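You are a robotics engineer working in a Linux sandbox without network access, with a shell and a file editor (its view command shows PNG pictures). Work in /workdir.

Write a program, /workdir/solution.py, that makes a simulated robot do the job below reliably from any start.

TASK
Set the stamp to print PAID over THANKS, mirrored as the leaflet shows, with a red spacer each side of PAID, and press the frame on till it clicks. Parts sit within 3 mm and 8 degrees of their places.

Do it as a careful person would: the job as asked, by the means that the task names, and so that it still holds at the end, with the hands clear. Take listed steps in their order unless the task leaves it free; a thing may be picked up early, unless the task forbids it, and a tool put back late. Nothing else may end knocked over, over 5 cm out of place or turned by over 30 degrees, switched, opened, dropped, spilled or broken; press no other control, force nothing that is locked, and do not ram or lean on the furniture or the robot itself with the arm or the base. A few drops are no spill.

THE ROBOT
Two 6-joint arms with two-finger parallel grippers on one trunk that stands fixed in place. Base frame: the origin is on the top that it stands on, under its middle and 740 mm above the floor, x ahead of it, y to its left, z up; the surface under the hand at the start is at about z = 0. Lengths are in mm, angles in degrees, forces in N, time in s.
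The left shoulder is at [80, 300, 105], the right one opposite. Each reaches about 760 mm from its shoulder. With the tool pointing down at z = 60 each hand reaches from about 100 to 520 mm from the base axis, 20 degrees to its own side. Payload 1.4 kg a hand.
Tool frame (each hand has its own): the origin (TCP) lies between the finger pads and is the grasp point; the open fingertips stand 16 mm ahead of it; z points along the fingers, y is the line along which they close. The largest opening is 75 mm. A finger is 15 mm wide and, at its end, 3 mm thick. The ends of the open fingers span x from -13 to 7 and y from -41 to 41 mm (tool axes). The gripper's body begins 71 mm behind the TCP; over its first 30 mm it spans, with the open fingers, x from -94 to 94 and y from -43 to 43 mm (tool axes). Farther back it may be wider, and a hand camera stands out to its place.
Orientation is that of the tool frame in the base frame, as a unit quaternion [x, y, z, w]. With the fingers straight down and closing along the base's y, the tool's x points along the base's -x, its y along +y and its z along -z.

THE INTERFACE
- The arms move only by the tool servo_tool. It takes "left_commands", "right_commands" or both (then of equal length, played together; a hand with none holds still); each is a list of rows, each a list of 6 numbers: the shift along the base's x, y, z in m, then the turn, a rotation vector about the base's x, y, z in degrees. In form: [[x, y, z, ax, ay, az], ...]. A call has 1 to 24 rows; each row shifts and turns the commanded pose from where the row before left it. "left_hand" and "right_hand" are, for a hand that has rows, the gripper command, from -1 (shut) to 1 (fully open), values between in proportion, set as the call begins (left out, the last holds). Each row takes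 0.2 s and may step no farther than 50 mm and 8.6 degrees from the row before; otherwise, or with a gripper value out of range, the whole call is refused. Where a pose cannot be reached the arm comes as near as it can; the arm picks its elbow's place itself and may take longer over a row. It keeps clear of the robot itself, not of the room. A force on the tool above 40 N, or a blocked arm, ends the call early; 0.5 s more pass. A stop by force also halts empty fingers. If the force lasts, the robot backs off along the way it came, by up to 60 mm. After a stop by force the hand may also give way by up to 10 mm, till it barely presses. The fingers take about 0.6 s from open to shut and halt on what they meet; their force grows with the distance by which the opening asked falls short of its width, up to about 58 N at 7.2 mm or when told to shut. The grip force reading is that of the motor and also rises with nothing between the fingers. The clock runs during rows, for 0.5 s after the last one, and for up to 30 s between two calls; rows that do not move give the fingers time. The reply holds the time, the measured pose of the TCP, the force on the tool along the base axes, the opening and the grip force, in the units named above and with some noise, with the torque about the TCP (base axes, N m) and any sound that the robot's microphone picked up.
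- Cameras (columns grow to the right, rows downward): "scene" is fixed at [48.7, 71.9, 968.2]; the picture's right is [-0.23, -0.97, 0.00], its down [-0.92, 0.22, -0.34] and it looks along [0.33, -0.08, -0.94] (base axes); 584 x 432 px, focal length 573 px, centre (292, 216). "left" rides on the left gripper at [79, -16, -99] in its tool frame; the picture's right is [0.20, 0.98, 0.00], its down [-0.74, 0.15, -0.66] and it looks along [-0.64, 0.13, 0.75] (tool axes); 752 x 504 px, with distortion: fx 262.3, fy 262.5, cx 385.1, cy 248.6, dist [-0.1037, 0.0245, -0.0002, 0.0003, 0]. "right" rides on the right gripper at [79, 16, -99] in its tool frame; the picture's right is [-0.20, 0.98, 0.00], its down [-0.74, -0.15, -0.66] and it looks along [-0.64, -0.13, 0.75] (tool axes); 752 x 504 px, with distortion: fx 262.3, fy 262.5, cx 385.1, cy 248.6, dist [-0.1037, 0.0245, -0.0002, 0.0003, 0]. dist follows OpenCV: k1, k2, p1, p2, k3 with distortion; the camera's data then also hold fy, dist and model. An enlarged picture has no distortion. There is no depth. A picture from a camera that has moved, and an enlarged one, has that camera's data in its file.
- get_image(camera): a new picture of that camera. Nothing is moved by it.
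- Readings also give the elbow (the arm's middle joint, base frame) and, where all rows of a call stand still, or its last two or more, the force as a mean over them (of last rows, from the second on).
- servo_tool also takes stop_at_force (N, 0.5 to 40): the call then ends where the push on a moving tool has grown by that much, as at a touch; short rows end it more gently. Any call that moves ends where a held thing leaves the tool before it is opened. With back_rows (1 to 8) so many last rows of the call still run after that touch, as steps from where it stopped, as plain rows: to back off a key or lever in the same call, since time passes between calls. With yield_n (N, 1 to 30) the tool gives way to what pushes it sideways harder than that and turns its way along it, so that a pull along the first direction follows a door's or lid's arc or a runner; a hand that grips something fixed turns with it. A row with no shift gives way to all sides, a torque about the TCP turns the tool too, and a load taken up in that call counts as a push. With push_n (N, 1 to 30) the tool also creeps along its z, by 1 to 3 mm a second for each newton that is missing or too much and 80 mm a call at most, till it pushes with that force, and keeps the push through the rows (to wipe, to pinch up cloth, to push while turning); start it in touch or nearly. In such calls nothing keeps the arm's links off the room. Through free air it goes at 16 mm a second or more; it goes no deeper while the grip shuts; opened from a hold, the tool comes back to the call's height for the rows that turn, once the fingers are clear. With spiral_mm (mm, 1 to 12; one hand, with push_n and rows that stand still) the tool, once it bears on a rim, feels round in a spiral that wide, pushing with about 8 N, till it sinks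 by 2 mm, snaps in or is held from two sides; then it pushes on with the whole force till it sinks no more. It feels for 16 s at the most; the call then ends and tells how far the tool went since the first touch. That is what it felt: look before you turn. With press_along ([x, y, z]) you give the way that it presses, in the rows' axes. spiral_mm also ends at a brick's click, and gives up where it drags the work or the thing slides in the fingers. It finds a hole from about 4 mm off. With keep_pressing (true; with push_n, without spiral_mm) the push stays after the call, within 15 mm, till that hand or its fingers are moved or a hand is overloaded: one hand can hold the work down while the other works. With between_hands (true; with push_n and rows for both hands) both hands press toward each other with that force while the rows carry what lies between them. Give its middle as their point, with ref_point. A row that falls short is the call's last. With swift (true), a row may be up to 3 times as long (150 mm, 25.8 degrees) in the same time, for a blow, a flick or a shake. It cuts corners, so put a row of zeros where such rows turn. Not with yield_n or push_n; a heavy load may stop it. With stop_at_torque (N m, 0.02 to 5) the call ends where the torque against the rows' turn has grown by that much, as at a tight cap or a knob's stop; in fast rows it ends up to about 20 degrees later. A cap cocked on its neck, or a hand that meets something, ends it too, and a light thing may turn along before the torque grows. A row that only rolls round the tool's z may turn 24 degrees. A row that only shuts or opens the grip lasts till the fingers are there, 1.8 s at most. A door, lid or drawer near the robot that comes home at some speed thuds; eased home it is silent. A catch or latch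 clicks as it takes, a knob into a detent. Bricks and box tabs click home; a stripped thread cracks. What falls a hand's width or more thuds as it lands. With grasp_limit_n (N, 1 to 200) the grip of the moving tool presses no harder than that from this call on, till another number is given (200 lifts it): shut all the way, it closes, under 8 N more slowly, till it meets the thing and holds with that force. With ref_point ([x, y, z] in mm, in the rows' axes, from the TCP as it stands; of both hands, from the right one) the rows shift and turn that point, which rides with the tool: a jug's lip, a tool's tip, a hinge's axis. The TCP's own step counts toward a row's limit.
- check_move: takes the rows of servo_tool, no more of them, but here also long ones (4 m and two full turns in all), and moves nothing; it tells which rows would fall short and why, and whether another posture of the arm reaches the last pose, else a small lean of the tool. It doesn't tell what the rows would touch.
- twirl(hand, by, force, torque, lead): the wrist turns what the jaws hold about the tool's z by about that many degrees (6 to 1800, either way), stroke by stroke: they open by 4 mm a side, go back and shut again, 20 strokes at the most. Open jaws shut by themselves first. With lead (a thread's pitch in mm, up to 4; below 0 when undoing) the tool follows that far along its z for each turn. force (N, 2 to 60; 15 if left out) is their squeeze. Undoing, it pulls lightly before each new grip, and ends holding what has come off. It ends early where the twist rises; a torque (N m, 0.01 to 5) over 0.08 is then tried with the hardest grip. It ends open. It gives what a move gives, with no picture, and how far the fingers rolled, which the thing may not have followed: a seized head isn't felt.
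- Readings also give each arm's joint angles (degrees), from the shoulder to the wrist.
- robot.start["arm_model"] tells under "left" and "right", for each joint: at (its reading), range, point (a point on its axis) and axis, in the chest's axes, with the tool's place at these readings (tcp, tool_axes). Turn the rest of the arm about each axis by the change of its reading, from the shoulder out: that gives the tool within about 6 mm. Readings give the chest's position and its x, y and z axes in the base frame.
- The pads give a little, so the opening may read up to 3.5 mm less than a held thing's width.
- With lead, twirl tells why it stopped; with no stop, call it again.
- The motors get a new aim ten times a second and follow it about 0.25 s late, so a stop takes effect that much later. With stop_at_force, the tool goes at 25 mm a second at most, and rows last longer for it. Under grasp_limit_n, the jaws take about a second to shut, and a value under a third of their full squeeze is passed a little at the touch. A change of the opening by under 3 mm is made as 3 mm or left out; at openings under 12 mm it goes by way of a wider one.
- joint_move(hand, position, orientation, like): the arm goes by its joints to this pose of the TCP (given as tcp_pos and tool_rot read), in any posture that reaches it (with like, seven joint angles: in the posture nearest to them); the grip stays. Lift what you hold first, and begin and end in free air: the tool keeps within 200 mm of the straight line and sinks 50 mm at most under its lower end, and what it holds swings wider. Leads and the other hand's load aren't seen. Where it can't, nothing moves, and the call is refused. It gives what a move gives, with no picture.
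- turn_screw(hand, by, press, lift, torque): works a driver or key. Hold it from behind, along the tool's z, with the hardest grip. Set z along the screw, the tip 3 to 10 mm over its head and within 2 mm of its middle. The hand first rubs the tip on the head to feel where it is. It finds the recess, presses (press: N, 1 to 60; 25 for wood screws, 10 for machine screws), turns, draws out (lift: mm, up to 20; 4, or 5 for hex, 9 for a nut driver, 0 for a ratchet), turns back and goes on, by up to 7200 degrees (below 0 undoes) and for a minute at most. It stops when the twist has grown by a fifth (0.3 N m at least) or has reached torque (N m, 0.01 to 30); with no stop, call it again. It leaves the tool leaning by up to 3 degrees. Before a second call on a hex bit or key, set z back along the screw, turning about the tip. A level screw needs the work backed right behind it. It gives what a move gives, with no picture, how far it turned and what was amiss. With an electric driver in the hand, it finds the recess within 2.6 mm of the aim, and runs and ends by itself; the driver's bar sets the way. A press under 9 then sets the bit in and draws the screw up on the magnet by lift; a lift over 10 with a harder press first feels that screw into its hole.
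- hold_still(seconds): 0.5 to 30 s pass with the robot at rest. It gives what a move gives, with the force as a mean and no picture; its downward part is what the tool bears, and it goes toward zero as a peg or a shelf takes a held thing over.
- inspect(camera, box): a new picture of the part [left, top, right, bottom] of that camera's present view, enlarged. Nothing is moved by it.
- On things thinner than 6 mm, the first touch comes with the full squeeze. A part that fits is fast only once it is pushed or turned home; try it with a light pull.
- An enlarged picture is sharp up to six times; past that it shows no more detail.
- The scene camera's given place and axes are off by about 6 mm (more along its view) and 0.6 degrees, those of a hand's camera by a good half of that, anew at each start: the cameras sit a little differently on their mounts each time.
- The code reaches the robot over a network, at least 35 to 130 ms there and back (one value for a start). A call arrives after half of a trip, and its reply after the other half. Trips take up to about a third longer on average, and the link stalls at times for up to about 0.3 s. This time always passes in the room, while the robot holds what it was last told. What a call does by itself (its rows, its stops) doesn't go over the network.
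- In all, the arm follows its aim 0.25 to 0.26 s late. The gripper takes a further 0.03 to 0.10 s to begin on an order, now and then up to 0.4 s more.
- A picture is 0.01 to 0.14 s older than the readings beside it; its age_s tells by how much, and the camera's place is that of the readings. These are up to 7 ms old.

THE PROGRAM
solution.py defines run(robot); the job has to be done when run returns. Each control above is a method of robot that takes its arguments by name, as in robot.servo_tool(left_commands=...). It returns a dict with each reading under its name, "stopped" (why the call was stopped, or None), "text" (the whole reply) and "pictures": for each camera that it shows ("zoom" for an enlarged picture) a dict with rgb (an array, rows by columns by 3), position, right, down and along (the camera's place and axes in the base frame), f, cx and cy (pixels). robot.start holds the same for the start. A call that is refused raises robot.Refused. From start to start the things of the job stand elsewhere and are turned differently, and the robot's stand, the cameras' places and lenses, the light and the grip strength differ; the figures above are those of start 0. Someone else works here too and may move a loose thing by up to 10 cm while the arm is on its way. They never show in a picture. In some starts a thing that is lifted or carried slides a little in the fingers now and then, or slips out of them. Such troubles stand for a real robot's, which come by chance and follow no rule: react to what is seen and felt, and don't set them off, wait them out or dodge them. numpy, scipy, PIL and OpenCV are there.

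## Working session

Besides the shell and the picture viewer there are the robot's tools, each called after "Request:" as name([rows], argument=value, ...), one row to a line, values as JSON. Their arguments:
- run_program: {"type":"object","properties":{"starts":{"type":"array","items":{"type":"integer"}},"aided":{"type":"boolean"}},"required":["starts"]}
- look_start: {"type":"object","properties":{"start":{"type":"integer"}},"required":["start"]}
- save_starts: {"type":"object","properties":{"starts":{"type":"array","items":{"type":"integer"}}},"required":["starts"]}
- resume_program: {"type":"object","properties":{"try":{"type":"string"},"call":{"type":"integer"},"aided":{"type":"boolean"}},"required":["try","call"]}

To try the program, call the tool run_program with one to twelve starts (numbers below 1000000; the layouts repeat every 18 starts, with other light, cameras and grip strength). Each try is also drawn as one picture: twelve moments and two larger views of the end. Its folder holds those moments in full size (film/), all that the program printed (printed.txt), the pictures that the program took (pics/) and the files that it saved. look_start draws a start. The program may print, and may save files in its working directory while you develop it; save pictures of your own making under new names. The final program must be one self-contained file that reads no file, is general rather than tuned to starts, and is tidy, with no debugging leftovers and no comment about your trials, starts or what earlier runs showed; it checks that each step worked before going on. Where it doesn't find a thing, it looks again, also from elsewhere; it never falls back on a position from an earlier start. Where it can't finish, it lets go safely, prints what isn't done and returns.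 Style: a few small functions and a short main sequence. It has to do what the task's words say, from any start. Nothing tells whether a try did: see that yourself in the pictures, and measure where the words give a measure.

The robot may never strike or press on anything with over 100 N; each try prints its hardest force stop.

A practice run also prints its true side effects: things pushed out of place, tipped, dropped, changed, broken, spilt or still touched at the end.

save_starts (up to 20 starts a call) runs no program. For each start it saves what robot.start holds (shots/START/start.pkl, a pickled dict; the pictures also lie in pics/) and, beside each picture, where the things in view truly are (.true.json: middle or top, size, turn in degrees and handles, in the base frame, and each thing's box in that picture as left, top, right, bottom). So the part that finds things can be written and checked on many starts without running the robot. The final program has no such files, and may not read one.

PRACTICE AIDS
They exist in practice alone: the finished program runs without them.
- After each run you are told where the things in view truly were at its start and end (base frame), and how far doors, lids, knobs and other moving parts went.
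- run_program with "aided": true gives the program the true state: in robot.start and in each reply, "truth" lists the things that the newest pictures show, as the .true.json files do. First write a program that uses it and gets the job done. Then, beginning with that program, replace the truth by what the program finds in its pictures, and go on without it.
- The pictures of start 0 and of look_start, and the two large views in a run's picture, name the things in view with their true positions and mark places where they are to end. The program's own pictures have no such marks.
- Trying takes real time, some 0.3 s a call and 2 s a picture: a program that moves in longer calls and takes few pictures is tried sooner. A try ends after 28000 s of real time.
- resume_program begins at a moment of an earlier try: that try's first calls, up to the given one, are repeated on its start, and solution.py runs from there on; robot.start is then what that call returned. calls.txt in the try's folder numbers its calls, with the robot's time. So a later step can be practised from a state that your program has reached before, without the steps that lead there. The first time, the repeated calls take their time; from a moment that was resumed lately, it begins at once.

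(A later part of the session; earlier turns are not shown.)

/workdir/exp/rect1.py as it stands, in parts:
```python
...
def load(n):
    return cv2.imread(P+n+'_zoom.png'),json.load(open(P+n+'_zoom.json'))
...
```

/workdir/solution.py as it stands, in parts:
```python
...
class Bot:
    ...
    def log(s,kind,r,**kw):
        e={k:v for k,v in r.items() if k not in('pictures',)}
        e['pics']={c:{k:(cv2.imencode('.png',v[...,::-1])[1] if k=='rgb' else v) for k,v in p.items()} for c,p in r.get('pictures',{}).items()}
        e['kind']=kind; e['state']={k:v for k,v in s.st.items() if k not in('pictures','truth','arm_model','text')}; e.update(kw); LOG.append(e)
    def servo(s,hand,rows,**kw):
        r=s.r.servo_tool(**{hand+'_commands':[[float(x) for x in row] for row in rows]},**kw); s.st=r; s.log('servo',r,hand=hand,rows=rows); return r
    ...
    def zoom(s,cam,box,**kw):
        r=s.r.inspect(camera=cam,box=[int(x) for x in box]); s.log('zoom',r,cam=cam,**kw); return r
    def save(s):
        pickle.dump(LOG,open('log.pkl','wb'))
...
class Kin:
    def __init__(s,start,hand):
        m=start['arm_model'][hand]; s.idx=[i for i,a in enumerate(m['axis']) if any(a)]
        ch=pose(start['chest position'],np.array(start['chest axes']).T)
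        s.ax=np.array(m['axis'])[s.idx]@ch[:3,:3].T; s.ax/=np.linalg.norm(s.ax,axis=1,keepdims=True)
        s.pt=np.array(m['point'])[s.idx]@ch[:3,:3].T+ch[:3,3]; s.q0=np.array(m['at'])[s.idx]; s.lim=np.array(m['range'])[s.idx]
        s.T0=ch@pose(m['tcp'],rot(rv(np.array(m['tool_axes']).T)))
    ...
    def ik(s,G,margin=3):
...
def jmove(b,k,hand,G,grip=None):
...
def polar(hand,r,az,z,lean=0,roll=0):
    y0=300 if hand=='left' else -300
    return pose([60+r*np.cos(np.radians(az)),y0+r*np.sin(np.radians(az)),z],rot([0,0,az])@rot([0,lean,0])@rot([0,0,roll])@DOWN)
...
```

View /workdir/pics/m.png

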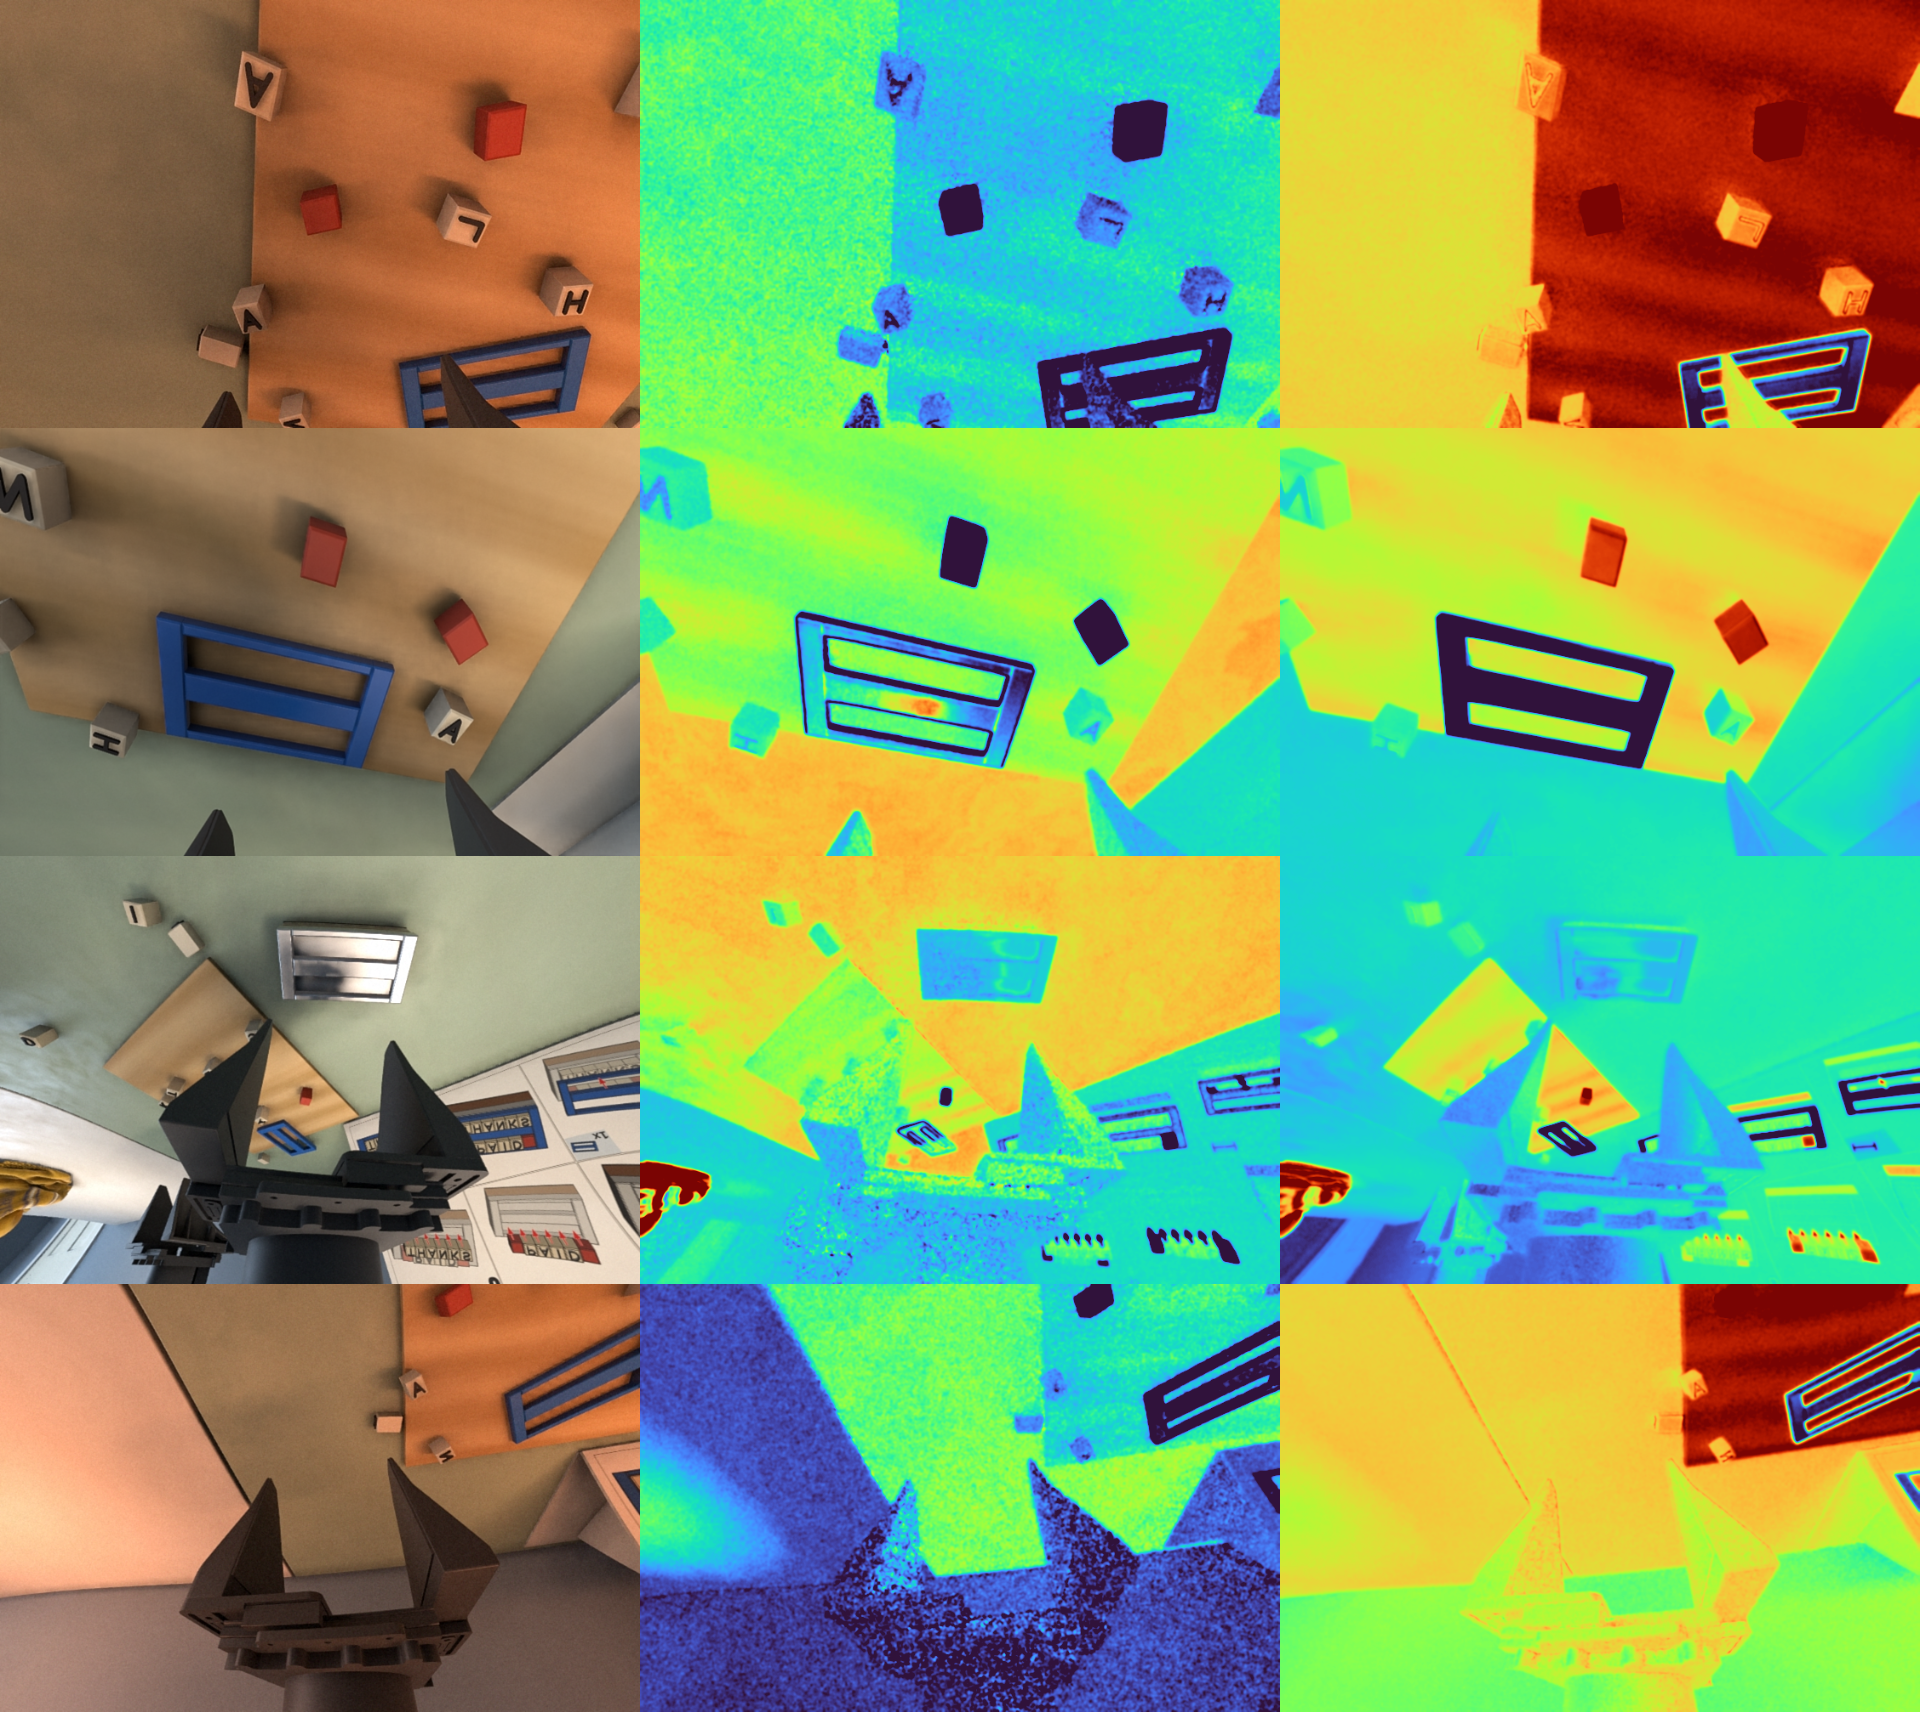

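```bash
mkdir -p /workdir/src; cd /workdir; cat > src/a_geo.py <<'E'
import cv2
import numpy as np
from numpy.linalg import inv, norm

# ---------------------------------------------------------------- geometry (mm, degrees)


def rot(x=0.0, y=0.0, z=0.0):
    """The rotation with this rotation vector."""
    return cv2.Rodrigues(np.radians([x, y, z], dtype=float))[0]


def rotvec(R):
    return np.degrees(cv2.Rodrigues(np.array(R[:3, :3]))[0][:, 0])


def pose(p=(0, 0, 0), R=np.eye(3)):
    T = np.eye(4)
    T[:3, :3], T[:3, 3] = R, p
    return T


def turn(x=0.0, y=0.0, z=0.0):
    return pose(R=rot(x, y, z))


def apply(T, points):
    return np.asarray(points, float) @ T[:3, :3].T + T[:3, 3]


def nudge(T, d):
    return T @ pose(d[:3], rot(*d[3:]))


def offset(A, B):
    """Shift and turn from pose A to pose B, in A's axes."""
    M = inv(A) @ B
    return np.r_[M[:3, 3], rotvec(M)]


def unit(v):
    return v / (norm(v, axis=-1, keepdims=True) + 1e-9)


def heading(v):
    return np.degrees(np.arctan2(v[1], v[0]))


def aligning(a, b):
    """The least rotation that takes direction a to direction b."""
    axis = np.cross(a, b)
    return rot(*unit(axis) * np.degrees(np.arctan2(norm(axis), np.dot(a, b))))


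def box(x, y, z):
    """A box from its ranges, as rows of least and greatest corner."""
    return np.sort(np.array([x, y, z], float).T, axis=0)


def hidden(points, eye, boxes):
    """Which points one of the boxes hides from the eye."""
    ray = (eye - points + 1e-9)[:, None]
    a, b = ((boxes[:, 0] + .1) - points[:, None]) / ray, ((boxes[:, 1] - .1) - points[:, None]) / ray
    return (np.maximum(np.minimum(a, b).max(2), 0) < np.minimum(np.maximum(a, b).min(2), 1)).any(1)

E
cat > exp/v1.py <<'E'
import sys; sys.path.insert(0,'/workdir/src')
from a_geo import *
import pickle
np.set_printoptions(suppress=True,precision=2,linewidth=200)
class View:
    def __init__(s,c):
        rgb=c['rgb']
        if rgb.ndim<3: rgb=cv2.imdecode(rgb,1)[...,::-1]
        s.rgb=np.ascontiguousarray(rgb); s.size=np.array(rgb.shape[1::-1])
        s.T=pose(c['position'],rot(*rotvec(np.array([c['right'],c['down'],c['along']]).T)))
        s.inv=inv(s.T); s.eye=s.T[:3,3]
        s.f=np.array([c['f'],c.get('fy',c['f'])]); s.c=np.array([c['cx'],c['cy']])-.5
        s.k=c.get('dist',np.zeros(5))
        r,g,b=cv2.split(np.log(cv2.GaussianBlur(s.rgb.astype('f4'),(0,0),.8)+12))
        s.img=cv2.merge([g,3*((r+b)/2-g),r-b])
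    def px(s,P):
        Q=apply(s.inv,P)
        x=Q[...,:2]/np.maximum(Q[...,2:],1); r=np.minimum((x*x).sum(-1,keepdims=True),5)
        return s.c+s.f*x*(1+s.k[0]*r+s.k[1]*r*r)
    def at(s,uv,img=None):
        img=s.img if img is None else img
        u=uv.reshape(len(uv),-1,2).astype('f4')
        return cv2.remap(img,u,None,cv2.INTER_LINEAR,borderMode=cv2.BORDER_REPLICATE).reshape(uv.shape[:-1]+img.shape[2:])
class Shape:
    def __init__(s,boxes,step,band=.9):
        s.boxes=np.array(boxes); s.step=step; s.band=band; rows=[]; I=np.eye(3)
        for bx in s.boxes:
            for i,j,k in((0,1,2),(1,2,0),(2,0,1)):
                n=max(1,int((bx[1,i]-bx[0,i]-2)/step))
                for t in (np.arange(n)+.5)/n:
                    for a in(0,1):
                        for b in(0,1):
                            p=I[i]*(bx[0,i]+1+t*(bx[1,i]-bx[0,i]-2))+I[j]*bx[a,j]+I[k]*bx[b,k]
                            rows.append([p,I[i],I[j]*(2*a-1),I[k]*(2*b-1)])
        s.rows=np.array(rows)
    def edges(s,eye):
        P,D,A,B=s.rows[~hidden(s.rows[:,0],eye,s.boxes)].transpose(1,0,2)
        fa=((eye-P)*A).sum(1)>0; fb=((eye-P)*B).sum(1)>0
        lines=np.stack([P-s.band*B*fa[:,None],P-s.band*A*fb[:,None]],1)
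        w=np.where(np.stack([fa,fb],1),.35,1.)
        return P,D,lines,w
def fit(v,sh,T,sigmas,prior,T0=None):
    T0=T if T0 is None else T0; W=np.diag(1/np.array(prior,float)**2)
    for sg in sigmas:
        eye=apply(inv(T),v.eye); P,D,L,lw=sh.edges(eye)
        k=norm(v.px(T[:3,3]+v.T[:3,0])-v.px(T[:3,3])); s=max(sg*k,.7)
        uv=v.px(apply(T,P)); t=v.px(apply(T,P+D*sh.step/2))-uv; n=unit(t[:,::-1]*[-1,1])
        J=np.stack([((v.px(apply(nudge(T,e*.01),P))-uv)*n).sum(1)*100 for e in np.eye(6)],1)
        off=np.linspace(-3*s-1,3*s+1,41); h=max(1,s/3)
        g=v.at(v.px(apply(T,L))[:,:,None,None,None]+n[:,None,None,None,None]*(off[:,None]+[-h,h])[:,:,None,None]+t[:,None,None,None,None]*np.linspace(-1,1,7)[:,None]).mean(4)
        g=norm(g[:,:,:,1]-g[:,:,:,0],axis=3)
        g=(np.sqrt(g+.02)*lw[...,None]).sum(1); g-=np.sqrt(.04)*lw.sum(1)[:,None]; g=np.maximum(g,0)
        ok=(uv>3).all(1)&(uv<v.size-4).all(1)
        l,m,r=g[:,:-2],g[:,1:-1],g[:,2:]
        pk=m*m/(g.max(1,keepdims=True)+.05)**2*((m>l)&(m>=r))*ok[:,None]
        o=off[1:-1]+np.clip((r-l)/(2*(2*m-l-r)+1e-9),-.5,.5)*(off[1]-off[0])
        d=np.zeros(6); e0=offset(T,T0)
        for it in range(5):
            w=pk*np.exp(-.5*((o-(J@d)[:,None])/s)**2); mean=(w*o).sum(1)/(w.sum(1)+1e-9); w=w.sum(1); w=w/(w+.15)
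            q=w*lw.max(1)/(s*s*2)
            H=J.T@(J*q[:,None])+W; d=np.linalg.solve(H,J.T@(q*mean)+W@e0)
        T=nudge(T,d)
    return T,dict(P=P,w=w,res=(mean-J@d)/k,ok=ok,sd=np.sqrt(np.diag(inv(H))),sil=lw.max(1)==1,n=n)
def draw(v,T,P,w=None,k=1,im=None):
    im=cv2.resize(v.rgb[...,::-1],None,fx=k,fy=k,interpolation=cv2.INTER_CUBIC) if im is None else im
    for i,p in enumerate((v.px(apply(T,P))+.5)*k-.5):
        cv2.circle(im,(int(p[0]*16),int(p[1]*16)),20,(0,255,0) if w is None or w[i]>.5 else (0,0,255),-1,cv2.LINE_AA,4)
    return im
def pics(run):
    L=pickle.load(open(f'/workdir/runs/{run}/log.pkl','rb'))
    return [(i,e) for i,e in enumerate(L) if e['pics'] and e['kind']!='start']
E
cat > exp/t1.py <<'E'
from v1 import *
for i,e in pics('005_start10')[:30]:
    c=list(e['pics'].values())[0]
    print(i,e['kind'],e.get('cam'),round(c['f']),[k for k in e if k not in('pics','state','kind','cam','text','truth')],e.get('target',''))
E
cd exp; python3 t1.py; cat ../runs/005_start10/solution.py | tail -32
```

```text
2 img right 262 ['stopped', 'taken'] 
3 zoom right 1181 ['stopped', '4.50 times; it has an f, cx and cy of its own'] 
5 img right 262 ['stopped', 'taken'] 
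6 zoom right 1252 ['stopped', '4.78 times; it has an f, cx and cy of its own'] 
8 img right 262 ['stopped', 'taken'] 
9 zoom right 1120 ['stopped', '4.27 times; it has an f, cx and cy of its own'] 
11 img right 262 ['stopped', 'taken'] 
12 zoom right 1230 ['stopped', '4.69 times; it has an f, cx and cy of its own'] 
14 img right 262 ['stopped', 'taken'] 
15 zoom right 1289 ['stopped', '4.91 times; it has an f, cx and cy of its own'] 
17 img right 262 ['stopped', 'taken'] 
18 zoom right 1291 ['stopped', '4.92 times; it has an f, cx and cy of its own'] 
20 img right 262 ['stopped', 'taken'] 
21 zoom right 1289 ['stopped', '4.91 times; it has an f, cx and cy of its own'] 
23 img right 262 ['stopped', 'taken'] 
24 zoom right 1291 ['stopped', '4.92 times; it has an f, cx and cy of its own'] 
26 img right 262 ['stopped', 'taken'] 
27 zoom right 1291 ['stopped', '4.92 times; it has an f, cx and cy of its own'] 
29 img right 262 ['stopped', 'taken'] 
30 zoom right 1184 ['stopped', '4.51 times; it has an f, cx and cy of its own'] 
32 img right 262 ['stopped', 'taken'] 
33 zoom right 1208 ['stopped', '4.60 times; it has an f, cx and cy of its own'] 
35 img right 262 ['stopped', 'taken'] 
36 zoom right 1291 ['stopped', '4.92 times; it has an f, cx and cy of its own'] 
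38 img right 262 ['stopped', 'taken'] 
39 zoom right 1291 ['stopped', '4.92 times; it has an f, cx and cy of its own'] 
42 img left 262 ['stopped', 'taken'] 
43 zoom left 619 ['stopped', '2.36 times; it has an f, cx and cy of its own'] 
44 img left 262 ['stopped', 'taken'] 
45 zoom left 1036 ['stopped', '3.95 times; it has an f, cx and cy of its own'] 
    def img(s,cam,**kw):
        r=s.r.get_image(camera=cam); s.log('img',r,cam=cam,**kw); return r
    def zoom(s,cam,box,**kw):
        r=s.r.inspect(camera=cam,box=[int(x) for x in box]); s.log('zoom',r,cam=cam,**kw); return r
    def save(s):
        pickle.dump(LOG,open('log.pkl','wb'))
def find(b,hand,p,half):
    c=b.img(hand)['pictures'][hand]
    d=np.array(p)-c['position']; x=(d@c['right'])/(d@c['along']); y=(d@c['down'])/(d@c['along'])
    r2=x*x+y*y; k=1+c['dist'][0]*r2+c['dist'][1]*r2*r2
    u,v=c['cx']+c['f']*x*k,c['cy']+c['f']*y*k
    b.zoom(hand,[u-half*1.49,v-half,u+half*1.49,v+half])
def run(robot):
    b=Bot(robot)
    T=robot.start['truth']
    for t in T:
        if 'letter' in t['name'] or 'spacer' in t['name']:
            p=np.array(t['centre']); 
            az=np.degrees(np.arctan2(p[1]+300,p[0]-60))
            R=ori(az,20 if np.hypot(p[1]+300,p[0]-60)<380 else 0)
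            q=p+[0,0,55]+ori(az).apply([-35,0,0])*(1 if np.hypot(p[1]+300,p[0]-60)>380 else 0.3)
            b.go('right',q,R)
            print(t, b.st['right_tcp_pos'])
            find(b,'right',p,50)
    b.go('right',[350,-300,150],D)
    m=[t for t in T if 'mount' in t['name']][0]; p=np.array(m['centre'])
    for yaw,pitch in ((m['yaw']-90,0),(m['yaw']-90,25),(m['yaw'],0),(m['yaw'],25),(m['yaw']-180,0),(m['yaw']-90,-30)):
        b.go('left',p+[0,0,60],ori(yaw,pitch))
        find(b,'left',p+[0,0,15],100)
        for dx in(-40,40):
            find(b,'left',p+Rot.from_euler('z',m['yaw'],degrees=True).apply([dx,0,15]),60)
    b.save()
```

```bash
cd /workdir; cat >> exp/v1.py <<'E'
def search(v,sh,poses,reach,half,cell=.7):
    """half: half size of the thing"""
    c=poses[0][:3,3]; k=norm(v.px(c+v.T[:3,0])-v.px(c))*cell
    r=int(reach/cell); n=int(1.5*half/cell)+r+2; mid=v.px(c)
    g=np.arange(-n,n+1)*k
    crop=v.at(mid+np.stack(np.meshgrid(g,g),-1),cv2.GaussianBlur(v.img,(0,0),k/2))
    gx,gy=cv2.Sobel(crop,-1,1,0)/4,cv2.Sobel(crop,-1,0,1)/4
    an=np.arange(12)*np.pi/12; E=[]
    for a in an:
        al,ac=norm(gx*np.cos(a)+gy*np.sin(a),axis=2),norm(gy*np.cos(a)-gx*np.sin(a),axis=2)
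        e=np.maximum(al-ac,0); E.append(cv2.GaussianBlur(e/(e+.12),(0,0),.8))
    E=np.lib.stride_tricks.sliding_window_view(np.array(E,'f4'),(2*r+1,2*r+1),(1,2))
    out=[]
    for T in poses:
        P,D,L,lw=sh.edges(apply(inv(T),v.eye))
        uv=v.px(apply(T,P)); t=v.px(apply(T,P+D))-uv
        b=np.rint(np.arctan2(t[:,0],-t[:,1])*12/np.pi).astype(int)%12
        ij=np.clip(np.rint((uv-mid)/k).astype(int)+n-r,0,2*(n-r)); w=(lw.max(1)*norm(t,axis=1)).astype('f4')
        S=np.tensordot(w/w.sum(),E[b,ij[:,1],ij[:,0]],1)
        y,x=np.unravel_index(S.argmax(),S.shape)
        out.append((S[y,x],pose(v.T[:3,:2]@[x-r,y-r]*cell)@T))
    return sorted(out,key=lambda o:-o[0])
E
cat > exp/t2.py <<'E'
from v1 import *
import time
L=pickle.load(open('../runs/005_start10/log.pkl','rb')); tr=[t for t in L[0]['truth'] if 'letter' in t['name'] or 'spacer' in t['name']]
P=[e for i,e in pics('005_start10') if e['kind']=='zoom'][:13]
ims=[];keep=[]
for e,t in zip(P,tr):
    if t['tilt']>10: continue
    v=View(e['pics']['zoom']); H=21 if 'spacer' in t['name'] else 24
    c=np.array(t['centre']);c[2]=t['foot_top_z'][0]+H/2
    sh=Shape([box((-7,7),(-8,8),(-H/2,H/2))],2.)
    t0=time.time()
    o=search(v,sh,[pose(v.eye+(c-v.eye)*s,rot(z=y)) for s in(1,.94,1.06) for y in range(0,180,10)],20,16); t1=time.time()
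    T,I=fit(v,sh,o[0][1],[.8,.5,.3,.2,.15],[10,10,10,4,4,10]);t2=time.time()
    out=[]
    for h in np.arange(-1.5,2,.5):
        s2=Shape([box((-7,7),(-8,8),(-H/2-h,H/2))],2.); T2,I2=fit(v,s2,T,[.3,.2,.15],[10,10,10,4,4,10]); m=I2['sil']
        out.append(np.sqrt(np.average(I2['res'][m]**2,weights=I2['w'][m])))
    print(t['name'],'%.2f %.2f'%(t1-t0,t2-t1),'%.2f'%o[0][0],T[:3,3]-c,rotvec(T),t['yaw'],np.array(out)*10,I['sd'])
    im=draw(v,T,I['P'],I['w'],2); u=(v.px(T[:3,3])*2).astype(int); ims.append(cv2.getRectSubPix(im,(470,470),(float(u[0]),float(u[1])))); keep.append((t['name'],e,T))
pickle.dump(keep,open('keep.pkl','wb'))
while len(ims)%4: ims.append(ims[0]*0)
cv2.imwrite('../pics/m.png',np.vstack([np.hstack(ims[i:i+4]) for i in range(0,len(ims),4)]))
E
cd exp; python3 t2.py
```

```text
blank spacer 0.03 0.02 0.75 [ 2.77  7.22 -6.2 ] [ 1.54  0.82 -1.42] 180.0 [0.28 0.39 0.51 0.53 0.53 0.63 0.7 ] [0.15 0.42 0.85 0.6  0.32 0.39]
letter p block 0.03 0.02 0.41 [  3.8   10.08 -12.24] [-0.23 -1.69 54.42] 61.0 [1.21 1.08 1.04 1.24 1.12 1.12 1.08] [0.55 0.08 0.84 0.42 0.8  0.6 ]
letter a block 0.03 0.02 0.50 [-5.07  1.26 -4.41] [ 0.74  0.34 39.98] -139.0 [0.89 0.82 0.92 0.65 0.78 0.66 0.67] [0.05 0.67 0.77 0.59 0.23 0.32]
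letter i block 0.03 0.02 0.65 [-2.97  4.21 -0.78] [ 0.88  0.83 11.57] -166.0 [0.38 0.37 0.36 0.36 0.37 0.39 0.42] [0.05 0.16 0.8  0.42 0.24 0.35]
letter d block 0.03 0.02 0.59 [-2.16  3.35 -2.23] [ 0.13  0.95 63.77] -114.0 [0.32 0.35 0.36 0.39 0.42 0.47 0.5 ] [0.09 0.12 0.82 0.35 0.29 0.51]
letter t block 0.03 0.02 0.62 [-6.43 -0.16 -2.66] [  0.5    1.16 110.29] 112.0 [0.24 0.25 0.26 0.27 0.29 0.33 0.36] [0.09 0.11 0.79 0.34 0.29 0.5 ]
letter h block 0.03 0.02 0.58 [-2.75  2.77 -7.53] [ -5.17  -1.25 164.86] 166.0 [0.92 0.93 0.94 0.96 0.87 0.96 0.9 ] [0.09 0.06 1.01 0.32 0.36 0.44]
letter a block 0.03 0.02 0.58 [-1.57  3.62 -3.6 ] [ 0.91 -0.48 59.13] -120.0 [0.58 0.58 0.55 0.57 0.59 0.67 0.69] [0.29 0.1  0.81 0.3  0.48 0.45]
letter n block 0.03 0.02 0.52 [-3.87 -1.86 -5.08] [ 0.65  0.58 65.41] -112.0 [0.81 0.79 0.57 0.55 0.55 0.63 0.75] [0.07 0.73 0.77 0.58 0.25 0.37]
letter s block 0.03 0.02 0.60 [-1.89  3.63 -1.51] [  0.25   0.31 159.08] -19.0 [0.39 0.39 0.38 0.37 0.4  0.39 0.42] [0.14 0.05 0.79 0.27 0.36 0.42]
letter l block 0.03 0.02 0.58 [-2.14  4.26 -2.45] [  0.68   0.47 173.56] 176.0 [0.39 0.38 0.37 0.39 0.41 0.43 0.46] [0.15 0.05 0.78 0.27 0.35 0.41]
```

View /workdir/pics/m.png

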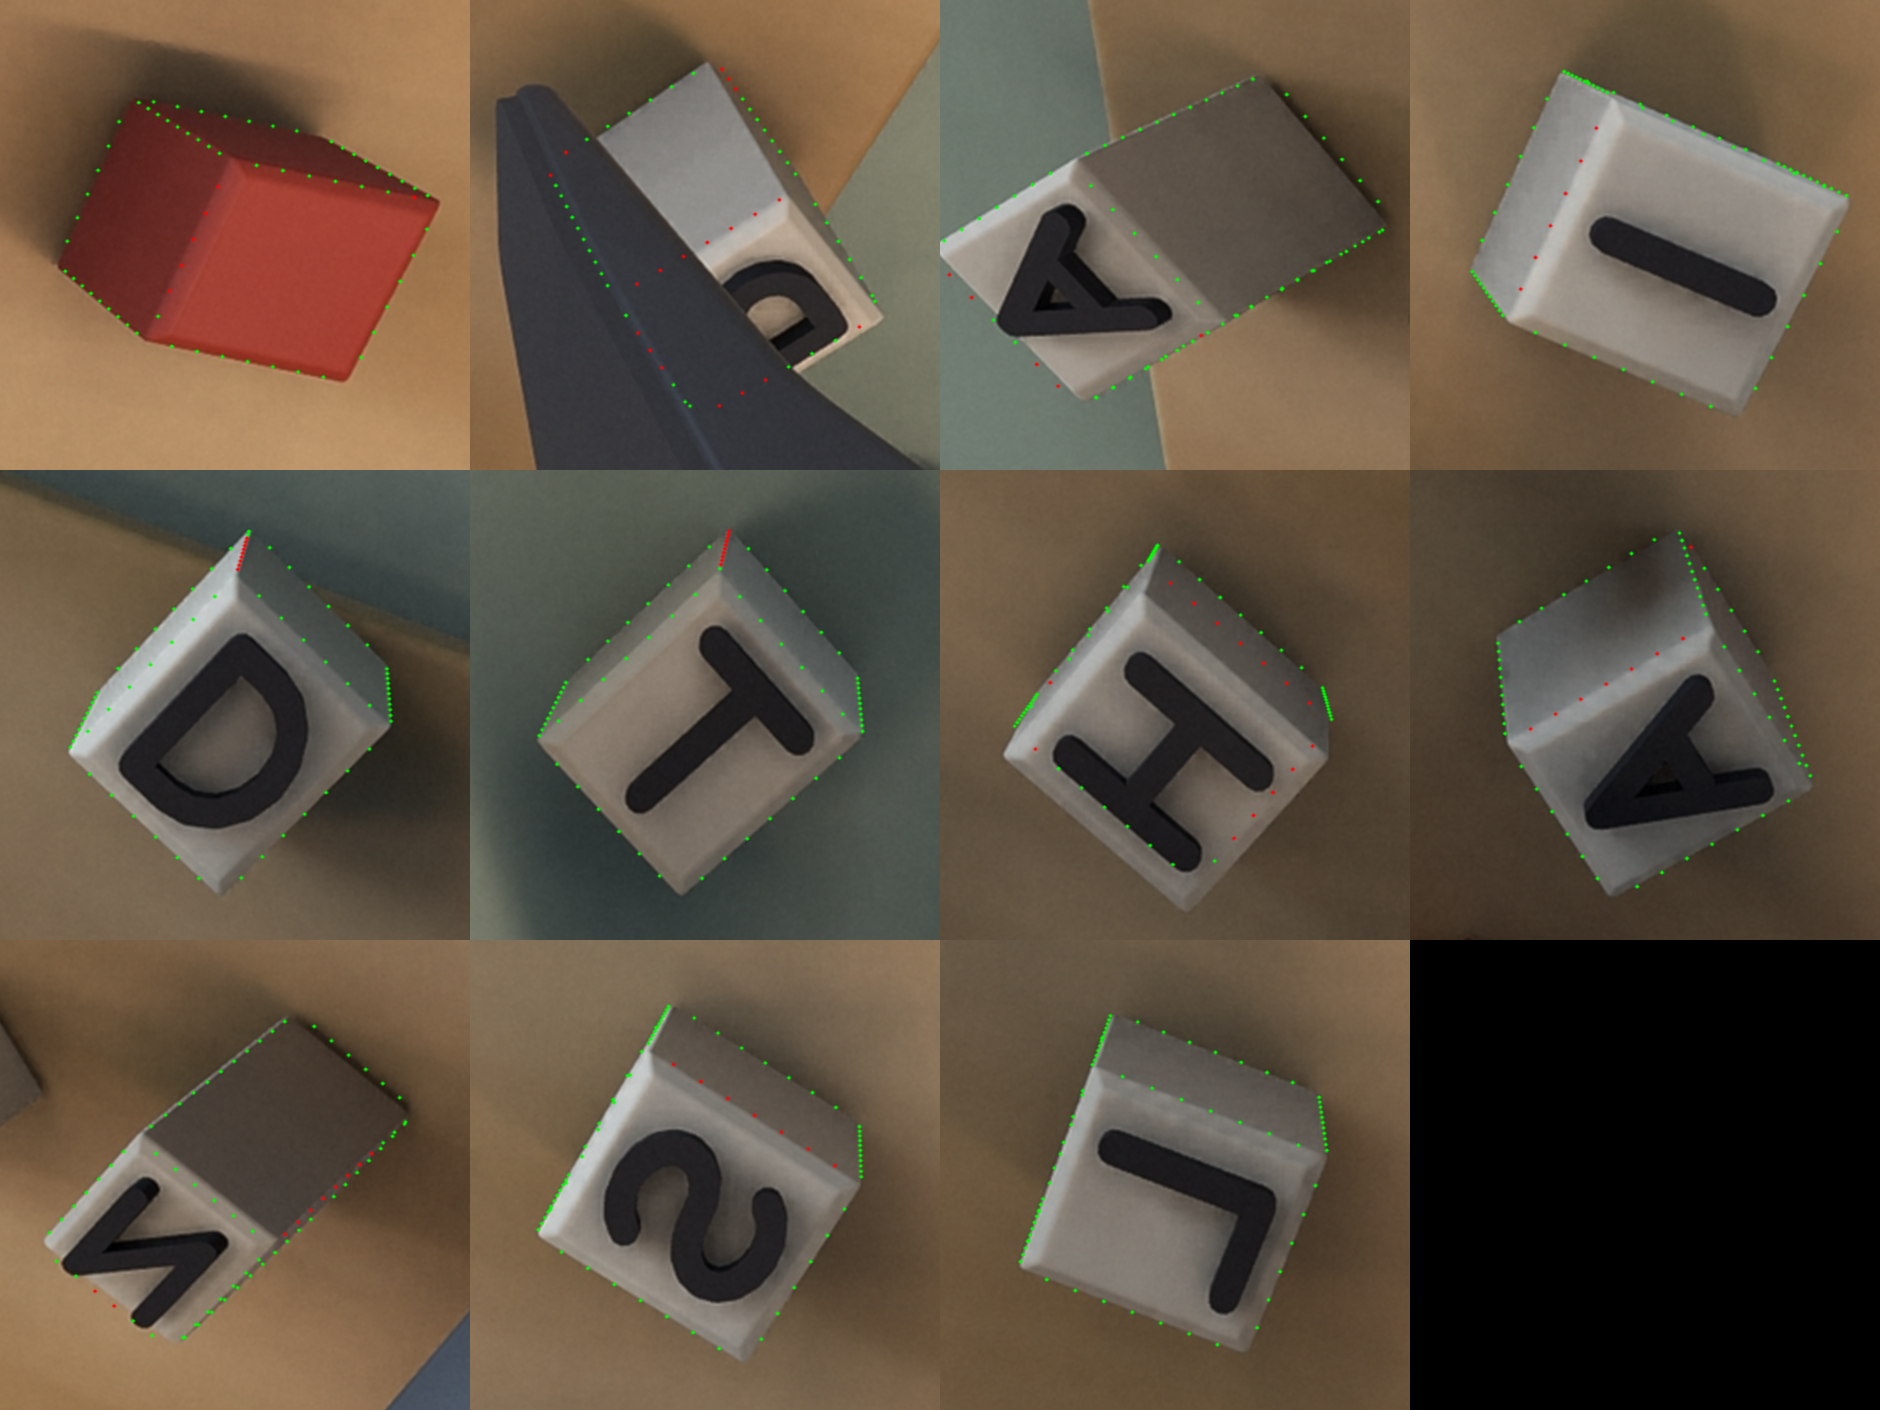

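```bash
cd /workdir; cat > exp/t3.py <<'E'
from v1 import *
keep=pickle.load(open('keep.pkl','rb'))
for i in(0,2,7,8,9):
    n,e,T=keep[i]; v=View(e['pics']['zoom']); H=21 if 'spacer' in n else 24; out=[]
    for h in np.arange(19,25,.5):
        s2=Shape([box((-7,7),(-8,8),(-h/2,h/2))],1.5); T2,I2=fit(v,s2,T,[.6,.4,.3,.2,.15,.1],[10,10,10,4,4,10]); m=I2['sil']
        out.append((h,np.sqrt(np.average(I2['res'][m]**2,weights=I2['w'][m])),I2['w'].mean(),*rotvec(T2@turn(z=-heading(T2[:3,0])))[:2],T2[2,3]-h/2))
    print(n);print(np.array(out).T*np.array([1,10,1,1,1,1])[:,None])
E
cd exp; python3 t3.py
```

```text
blank spacer
[[19.   19.5  20.   20.5  21.   21.5  22.   22.5  23.   23.5  24.   24.5 ]
 [ 0.23  0.29  0.41  0.37  0.45  0.52  0.6   0.67  0.72  0.77  0.78  0.81]
 [ 0.79  0.79  0.78  0.73  0.71  0.71  0.7   0.69  0.68  0.69  0.68  0.68]
 [-1.56 -0.82 -0.03  1.49  2.44  3.24  4.02  4.69  5.43  6.18  6.85  7.33]
 [ 1.67  1.47  1.28  0.86  0.57  0.32  0.09 -0.12 -0.38 -0.63 -0.87 -0.99]
 [ 4.88  3.99  3.2   3.08  2.73  2.29  1.89  1.39  1.17  0.99  0.78  0.24]]
letter a block
[[19.   19.5  20.   20.5  21.   21.5  22.   22.5  23.   23.5  24.   24.5 ]
 [ 0.58  0.61  0.55  0.52  0.77  0.53  0.61  0.69  0.68  0.81  0.68  0.63]
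 [ 0.72  0.72  0.73  0.74  0.76  0.78  0.77  0.77  0.74  0.72  0.71  0.71]
 [ 3.98  7.12  5.7   4.55  3.28  2.59  2.19  2.6   2.27  1.7   0.56 -0.23]
 [ 3.56  6.56  5.49  4.57  3.62  2.98  2.11  2.53  1.88  1.28  0.57 -0.04]
 [ 9.1   8.37  8.39  8.16  8.5   7.37  5.85  6.34  4.26  2.84  3.74  3.53]]
letter a block
[[19.   19.5  20.   20.5  21.   21.5  22.   22.5  23.   23.5  24.   24.5 ]
 [ 0.6   0.55  0.49  0.47  0.45  0.46  0.43  0.39  0.43  0.46  0.5   0.54]
 [ 0.71  0.73  0.74  0.75  0.75  0.74  0.72  0.69  0.69  0.69  0.69  0.69]
 [-3.32 -2.84 -2.37 -1.93 -1.48 -1.04 -0.5   0.06  0.45  0.8   1.13  1.44]
 [ 4.36  3.95  3.55  3.13  2.68  2.22  1.67  1.11  0.67  0.29 -0.06 -0.38]
 [ 9.31  8.5   7.79  7.2   6.67  6.2   5.93  5.73  5.4   5.04  4.62  4.22]]
letter n block
[[19.   19.5  20.   20.5  21.   21.5  22.   22.5  23.   23.5  24.   24.5 ]
 [ 0.63  0.51  0.71  0.68  0.42  0.66  0.37  0.46  0.59  0.65  0.62  0.6 ]
 [ 0.67  0.65  0.73  0.77  0.67  0.78  0.67  0.69  0.68  0.7   0.69  0.69]
 [ 1.07  2.07 -0.58  1.02  1.08  0.92  1.09  1.12  1.3   1.1   0.27  0.05]
 [ 4.27  5.64  1.75  5.06  4.23  4.86  4.07  3.33  2.69  2.01  0.83  0.13]
 [12.78 10.76 12.74 12.41 10.06 11.13  8.56  6.35  3.76  2.02  2.71  1.23]]
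letter s block
[[19.   19.5  20.   20.5  21.   21.5  22.   22.5  23.   23.5  24.   24.5 ]
 [ 0.53  0.51  0.49  0.45  0.44  0.43  0.39  0.37  0.36  0.37  0.37  0.37]
 [ 0.77  0.76  0.76  0.76  0.75  0.75  0.74  0.74  0.74  0.74  0.74  0.74]
 [ 0.37  0.27  0.19  0.12  0.06  0.01 -0.05 -0.11 -0.15 -0.19 -0.22 -0.26]
 [ 2.67  2.39  2.09  1.79  1.52  1.24  0.92  0.61  0.35  0.16 -0.03 -0.23]
 [10.64 10.14  9.72  9.35  8.94  8.56  8.28  8.    7.67  7.21  6.82  6.5 ]]
```

```bash
cd /workdir; cp solution.py exp/survey_sol.py; sed -n '1,/^def run/p' exp/survey_sol.py | head -n -1 > exp/head.py; cat exp/head.py > solution.py; cat >> solution.py <<'E'
def find(b,hand,p,half):
    c=b.img(hand)['pictures'][hand]
    d=np.array(p)-c['position']; x=(d@c['right'])/(d@c['along']); y=(d@c['down'])/(d@c['along'])
    r2=x*x+y*y; k=1+c['dist'][0]*r2+c['dist'][1]*r2*r2
    u,v=c['cx']+c['f']*x*k,c['cy']+c['f']*y*k
    u=np.clip(u,half*1.5,752-half*1.5);v=np.clip(v,half,504-half)
    b.zoom(hand,[u-half*1.49,v-half,u+half*1.49,v+half],target=np.array(p))
def run(robot):
    b=Bot(robot); K={h:Kin(robot.start,h) for h in('left','right')}
    jmove(b,K['left'],'left',polar('left',250,0,120))
    for g in(1,-.3,-.58,-1,1):
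        b.servo('left',[[0]*6]*4,left_hand=g); b.img('left'); b.zoom('left',[290,170,480,298])
        if g>0: b.zoom('left',[258,170,384,254]); b.zoom('left',[400,190,526,274])
        else: b.zoom('left',[322,190,448,274])
    for t in robot.start['truth']:
        if 'letter' in t['name'] or 'spacer' in t['name'] or 'frame' in t['name']:
            p=np.array(t['centre']); r=np.hypot(p[1]+300,p[0]-60)
            az=np.degrees(np.arctan2(p[1]+300,p[0]-60))
            for dr,roll in((50,0),(0,0),(0,60)):
                G=polar('right',r+dr,az,55,0,roll)
                if K['right'].ik(G)[1]<1: G=polar('right',min(r+dr,480),az,55,-10,roll)
                if jmove(b,K['right'],'right',G): find(b,'right',p,42 if 'frame' not in t['name'] else 120)
    b.save()
E
```

```text
(no output)
```

Request:
run_program(starts=[2], aided=true)

```text
start 2: the program ran to its end; ended at 101 s after 149 calls; force stops 0; side effects: none; picture: runs/008_start2/film.png
truly, at the start (base frame, mm): stamp mount middle [293.0, 79.0, 18.0], turned 55.0 degrees; blank spacer middle [419.0, -58.0, 19.0], turned -141.0 degrees; letter p block middle [426.0, -201.0, 21.0], turned 59.0 degrees; letter a block middle [416.0, -141.0, 21.0], turned -171.0 degrees; letter i block middle [165.0, -36.0, 13.0], turned 45.0 degrees; letter d block middle [153.0, -272.0, 13.0], turned -146.0 degrees; blank spacer middle [346.0, -295.0, 7.0], turned -110.0 degrees; letter t block middle [302.0, -198.0, 21.0], turned -62.0 degrees; letter h block middle [364.0, -220.0, 21.0], turned -12.0 degrees; letter a block middle [198.0, -27.0, 7.0], turned 171.0 degrees; letter n block middle [547.0, -270.0, 8.0], turned -93.0 degrees; letter k block middle [310.0, -234.0, 21.0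], turned -83.0 degrees; type frame middle [506.0, -166.0, 13.0], turned 175.0 degrees; letter l block middle [365.0, -178.0, 21.0], turned 176.0 degrees; type board middle [370.0, -150.0, 4.0], turned -90.0 degrees; letter e block middle [310.0, -122.0, 21.0], turned -91.0 degrees
truly, at the end (base frame, mm): stamp mount middle [293.0, 79.0, 18.0], turned 55.0 degrees; blank spacer middle [419.0, -58.0, 19.0], turned -141.0 degrees; letter p block middle [426.0, -201.0, 21.0], turned 59.0 degrees; letter a block middle [416.0, -141.0, 21.0], turned -171.0 degrees; letter i block middle [165.0, -36.0, 13.0], turned 45.0 degrees; letter d block middle [153.0, -272.0, 13.0], turned -146.0 degrees; blank spacer middle [346.0, -295.0, 7.0], turned -110.0 degrees; letter t block middle [302.0, -198.0, 21.0], turned -62.0 degrees; letter h block middle [364.0, -220.0, 21.0], turned -12.0 degrees; letter a block middle [198.0, -27.0, 7.0], turned 171.0 degrees; letter n block middle [547.0, -270.0, 8.0], turned -93.0 degrees; letter k block middle [310.0, -234.0, 21.0], turned -83.0 degrees; letter s block middle [301.0, -37.0, 21.0], turned 64.0 degrees; type frame middle [506.0, -166.0, 13.0], turned 175.0 degrees; letter e block middle [310.0, -122.0, 21.0], turned -91.0 degrees; type board middle [370.0, -150.0, 4.0], turned -90.0 degrees
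left [310. 300. 120.] [ 1.3 -0.1 -1.8] None
right [458. -32.  55.] [0.5 0.8 3.9] None
right [419. -58.  55.] [-0.3 -0.5 -5.6] None
right [419. -58.  55.] [ 1.3 -2.1 -1.2] None
right [ 474. -188.   55.] [-3.8  3.4  2.9] None
right [ 426. -201.   55.] [ 2.8  0.4 -3. ] None
right [ 426. -201.   55.] [ 0.9 -4.5  0.7] None
right [ 462. -121.   55.] [0.6 0.8 1.8] None
right [ 416. -141.   55.] [-0.7  0.5 -1.4] None
right [ 416. -141.   55.] [ 0.6 -0.3 -1. ] None
right [183.  10.  55.] [ 0.3 -3.1 -1.6] None
right [165. -36.  55.] [1.2 2.  1.6] None
right [165. -36.  55.] [-1.5  0.4  1.4] None
right [ 201. -258.   55.] [5.4 8.6 1.9] None
right [ 153. -272.   55.] [53.3 23.   1.9] None
right [ 153. -272.   55.] [53.3 23.   1.9] None
right [ 396. -294.   55.] [ 0.3  3.2 -0.2] None
right [ 346. -295.   55.] [ 0.7  0.8 -1.2] None
right [ 346. -295.   55.] [ 0.4 -2.4  0.7] None
right [ 348. -179.   55.] [ 0.7  1.8 -0.3] None
right [ 302. -198.   55.] [0.9 0.8 0.2] None
right [ 302. -198.   55.] [-0.1 -2.3 -1.1] None
right [ 412. -207.   55.] [-0.9  1.   1.9] None
right [ 364. -220.   55.] [-0.6 -2.4 -3. ] None
right [ 364. -220.   55.] [ 0.3  0.9 -0.1] None
right [221.  18.  55.] [-1.   0.3 -0.3] None
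right [198. -27.  55.] [0.8 2.3 0.6] None
right [198. -27.  55.] [ 0.3 -1.9 -0.1] None
right [ 539. -270.   55.] [-1.1 -2.9  1.7] None
right [ 539. -270.   55.] [0.2 0.3 0. ] None
right [ 539. -270.   55.] [-0.6  1.5 -3.8] None
right [ 358. -221.   55.] [1.2 0.5 2.2] None
right [ 310. -234.   55.] [0.8 0.4 1.4] None
right [ 310. -234.   55.] [-0.6 -0.1 -1.8] None
right [ 520. -162.   55.] [-1.2  0.4 -0.2] None
right [ 506. -166.   55.] [-1.4 -0.8 -5.1] None
right [ 506. -166.   55.] [ 2.6 -1.1  5.2] None
right [ 411. -159.   55.] [ 0.7  0.7 -1.7] None
right [ 365. -178.   55.] [-0.2  1.4  0.2] None
right [ 365. -178.   55.] [ 0.5 -0.5  0.1] None
right [351. -93.  55.] [ 1.1 -0.   1.5] None
right [ 310. -122.   55.] [ 1.1  2.  -1.2] None
right [ 310. -122.   55.] [-1.9 -1.6  0.3] None
```

```bash
cd /workdir; cat > exp/t4.py <<'E'
from v1 import *
P=[e for i,e in pics('008_start2') if e['kind']=='zoom']
ims=[]
for k,e in enumerate(P):
    im=View(e['pics']['zoom']).rgb[...,::-1].copy(); cv2.putText(im,str(k),(5,40),0,1.4,(0,255,255),2); ims.append(im)
def M(ims,c,s,f):
    ims=[cv2.resize(i,(int(752*s),int(503*s)),interpolation=cv2.INTER_AREA) for i in ims]
    while len(ims)%c: ims.append(ims[0]*0)
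    cv2.imwrite(f,np.vstack([np.hstack(ims[i:i+c]) for i in range(0,len(ims),c)]))
M(ims[:9],3,.8,'../pics/m.png'); M(ims[12:],8,.32,'../pics/m2.png')
E
cd exp; python3 t4.py
```

```text
(no output)
```

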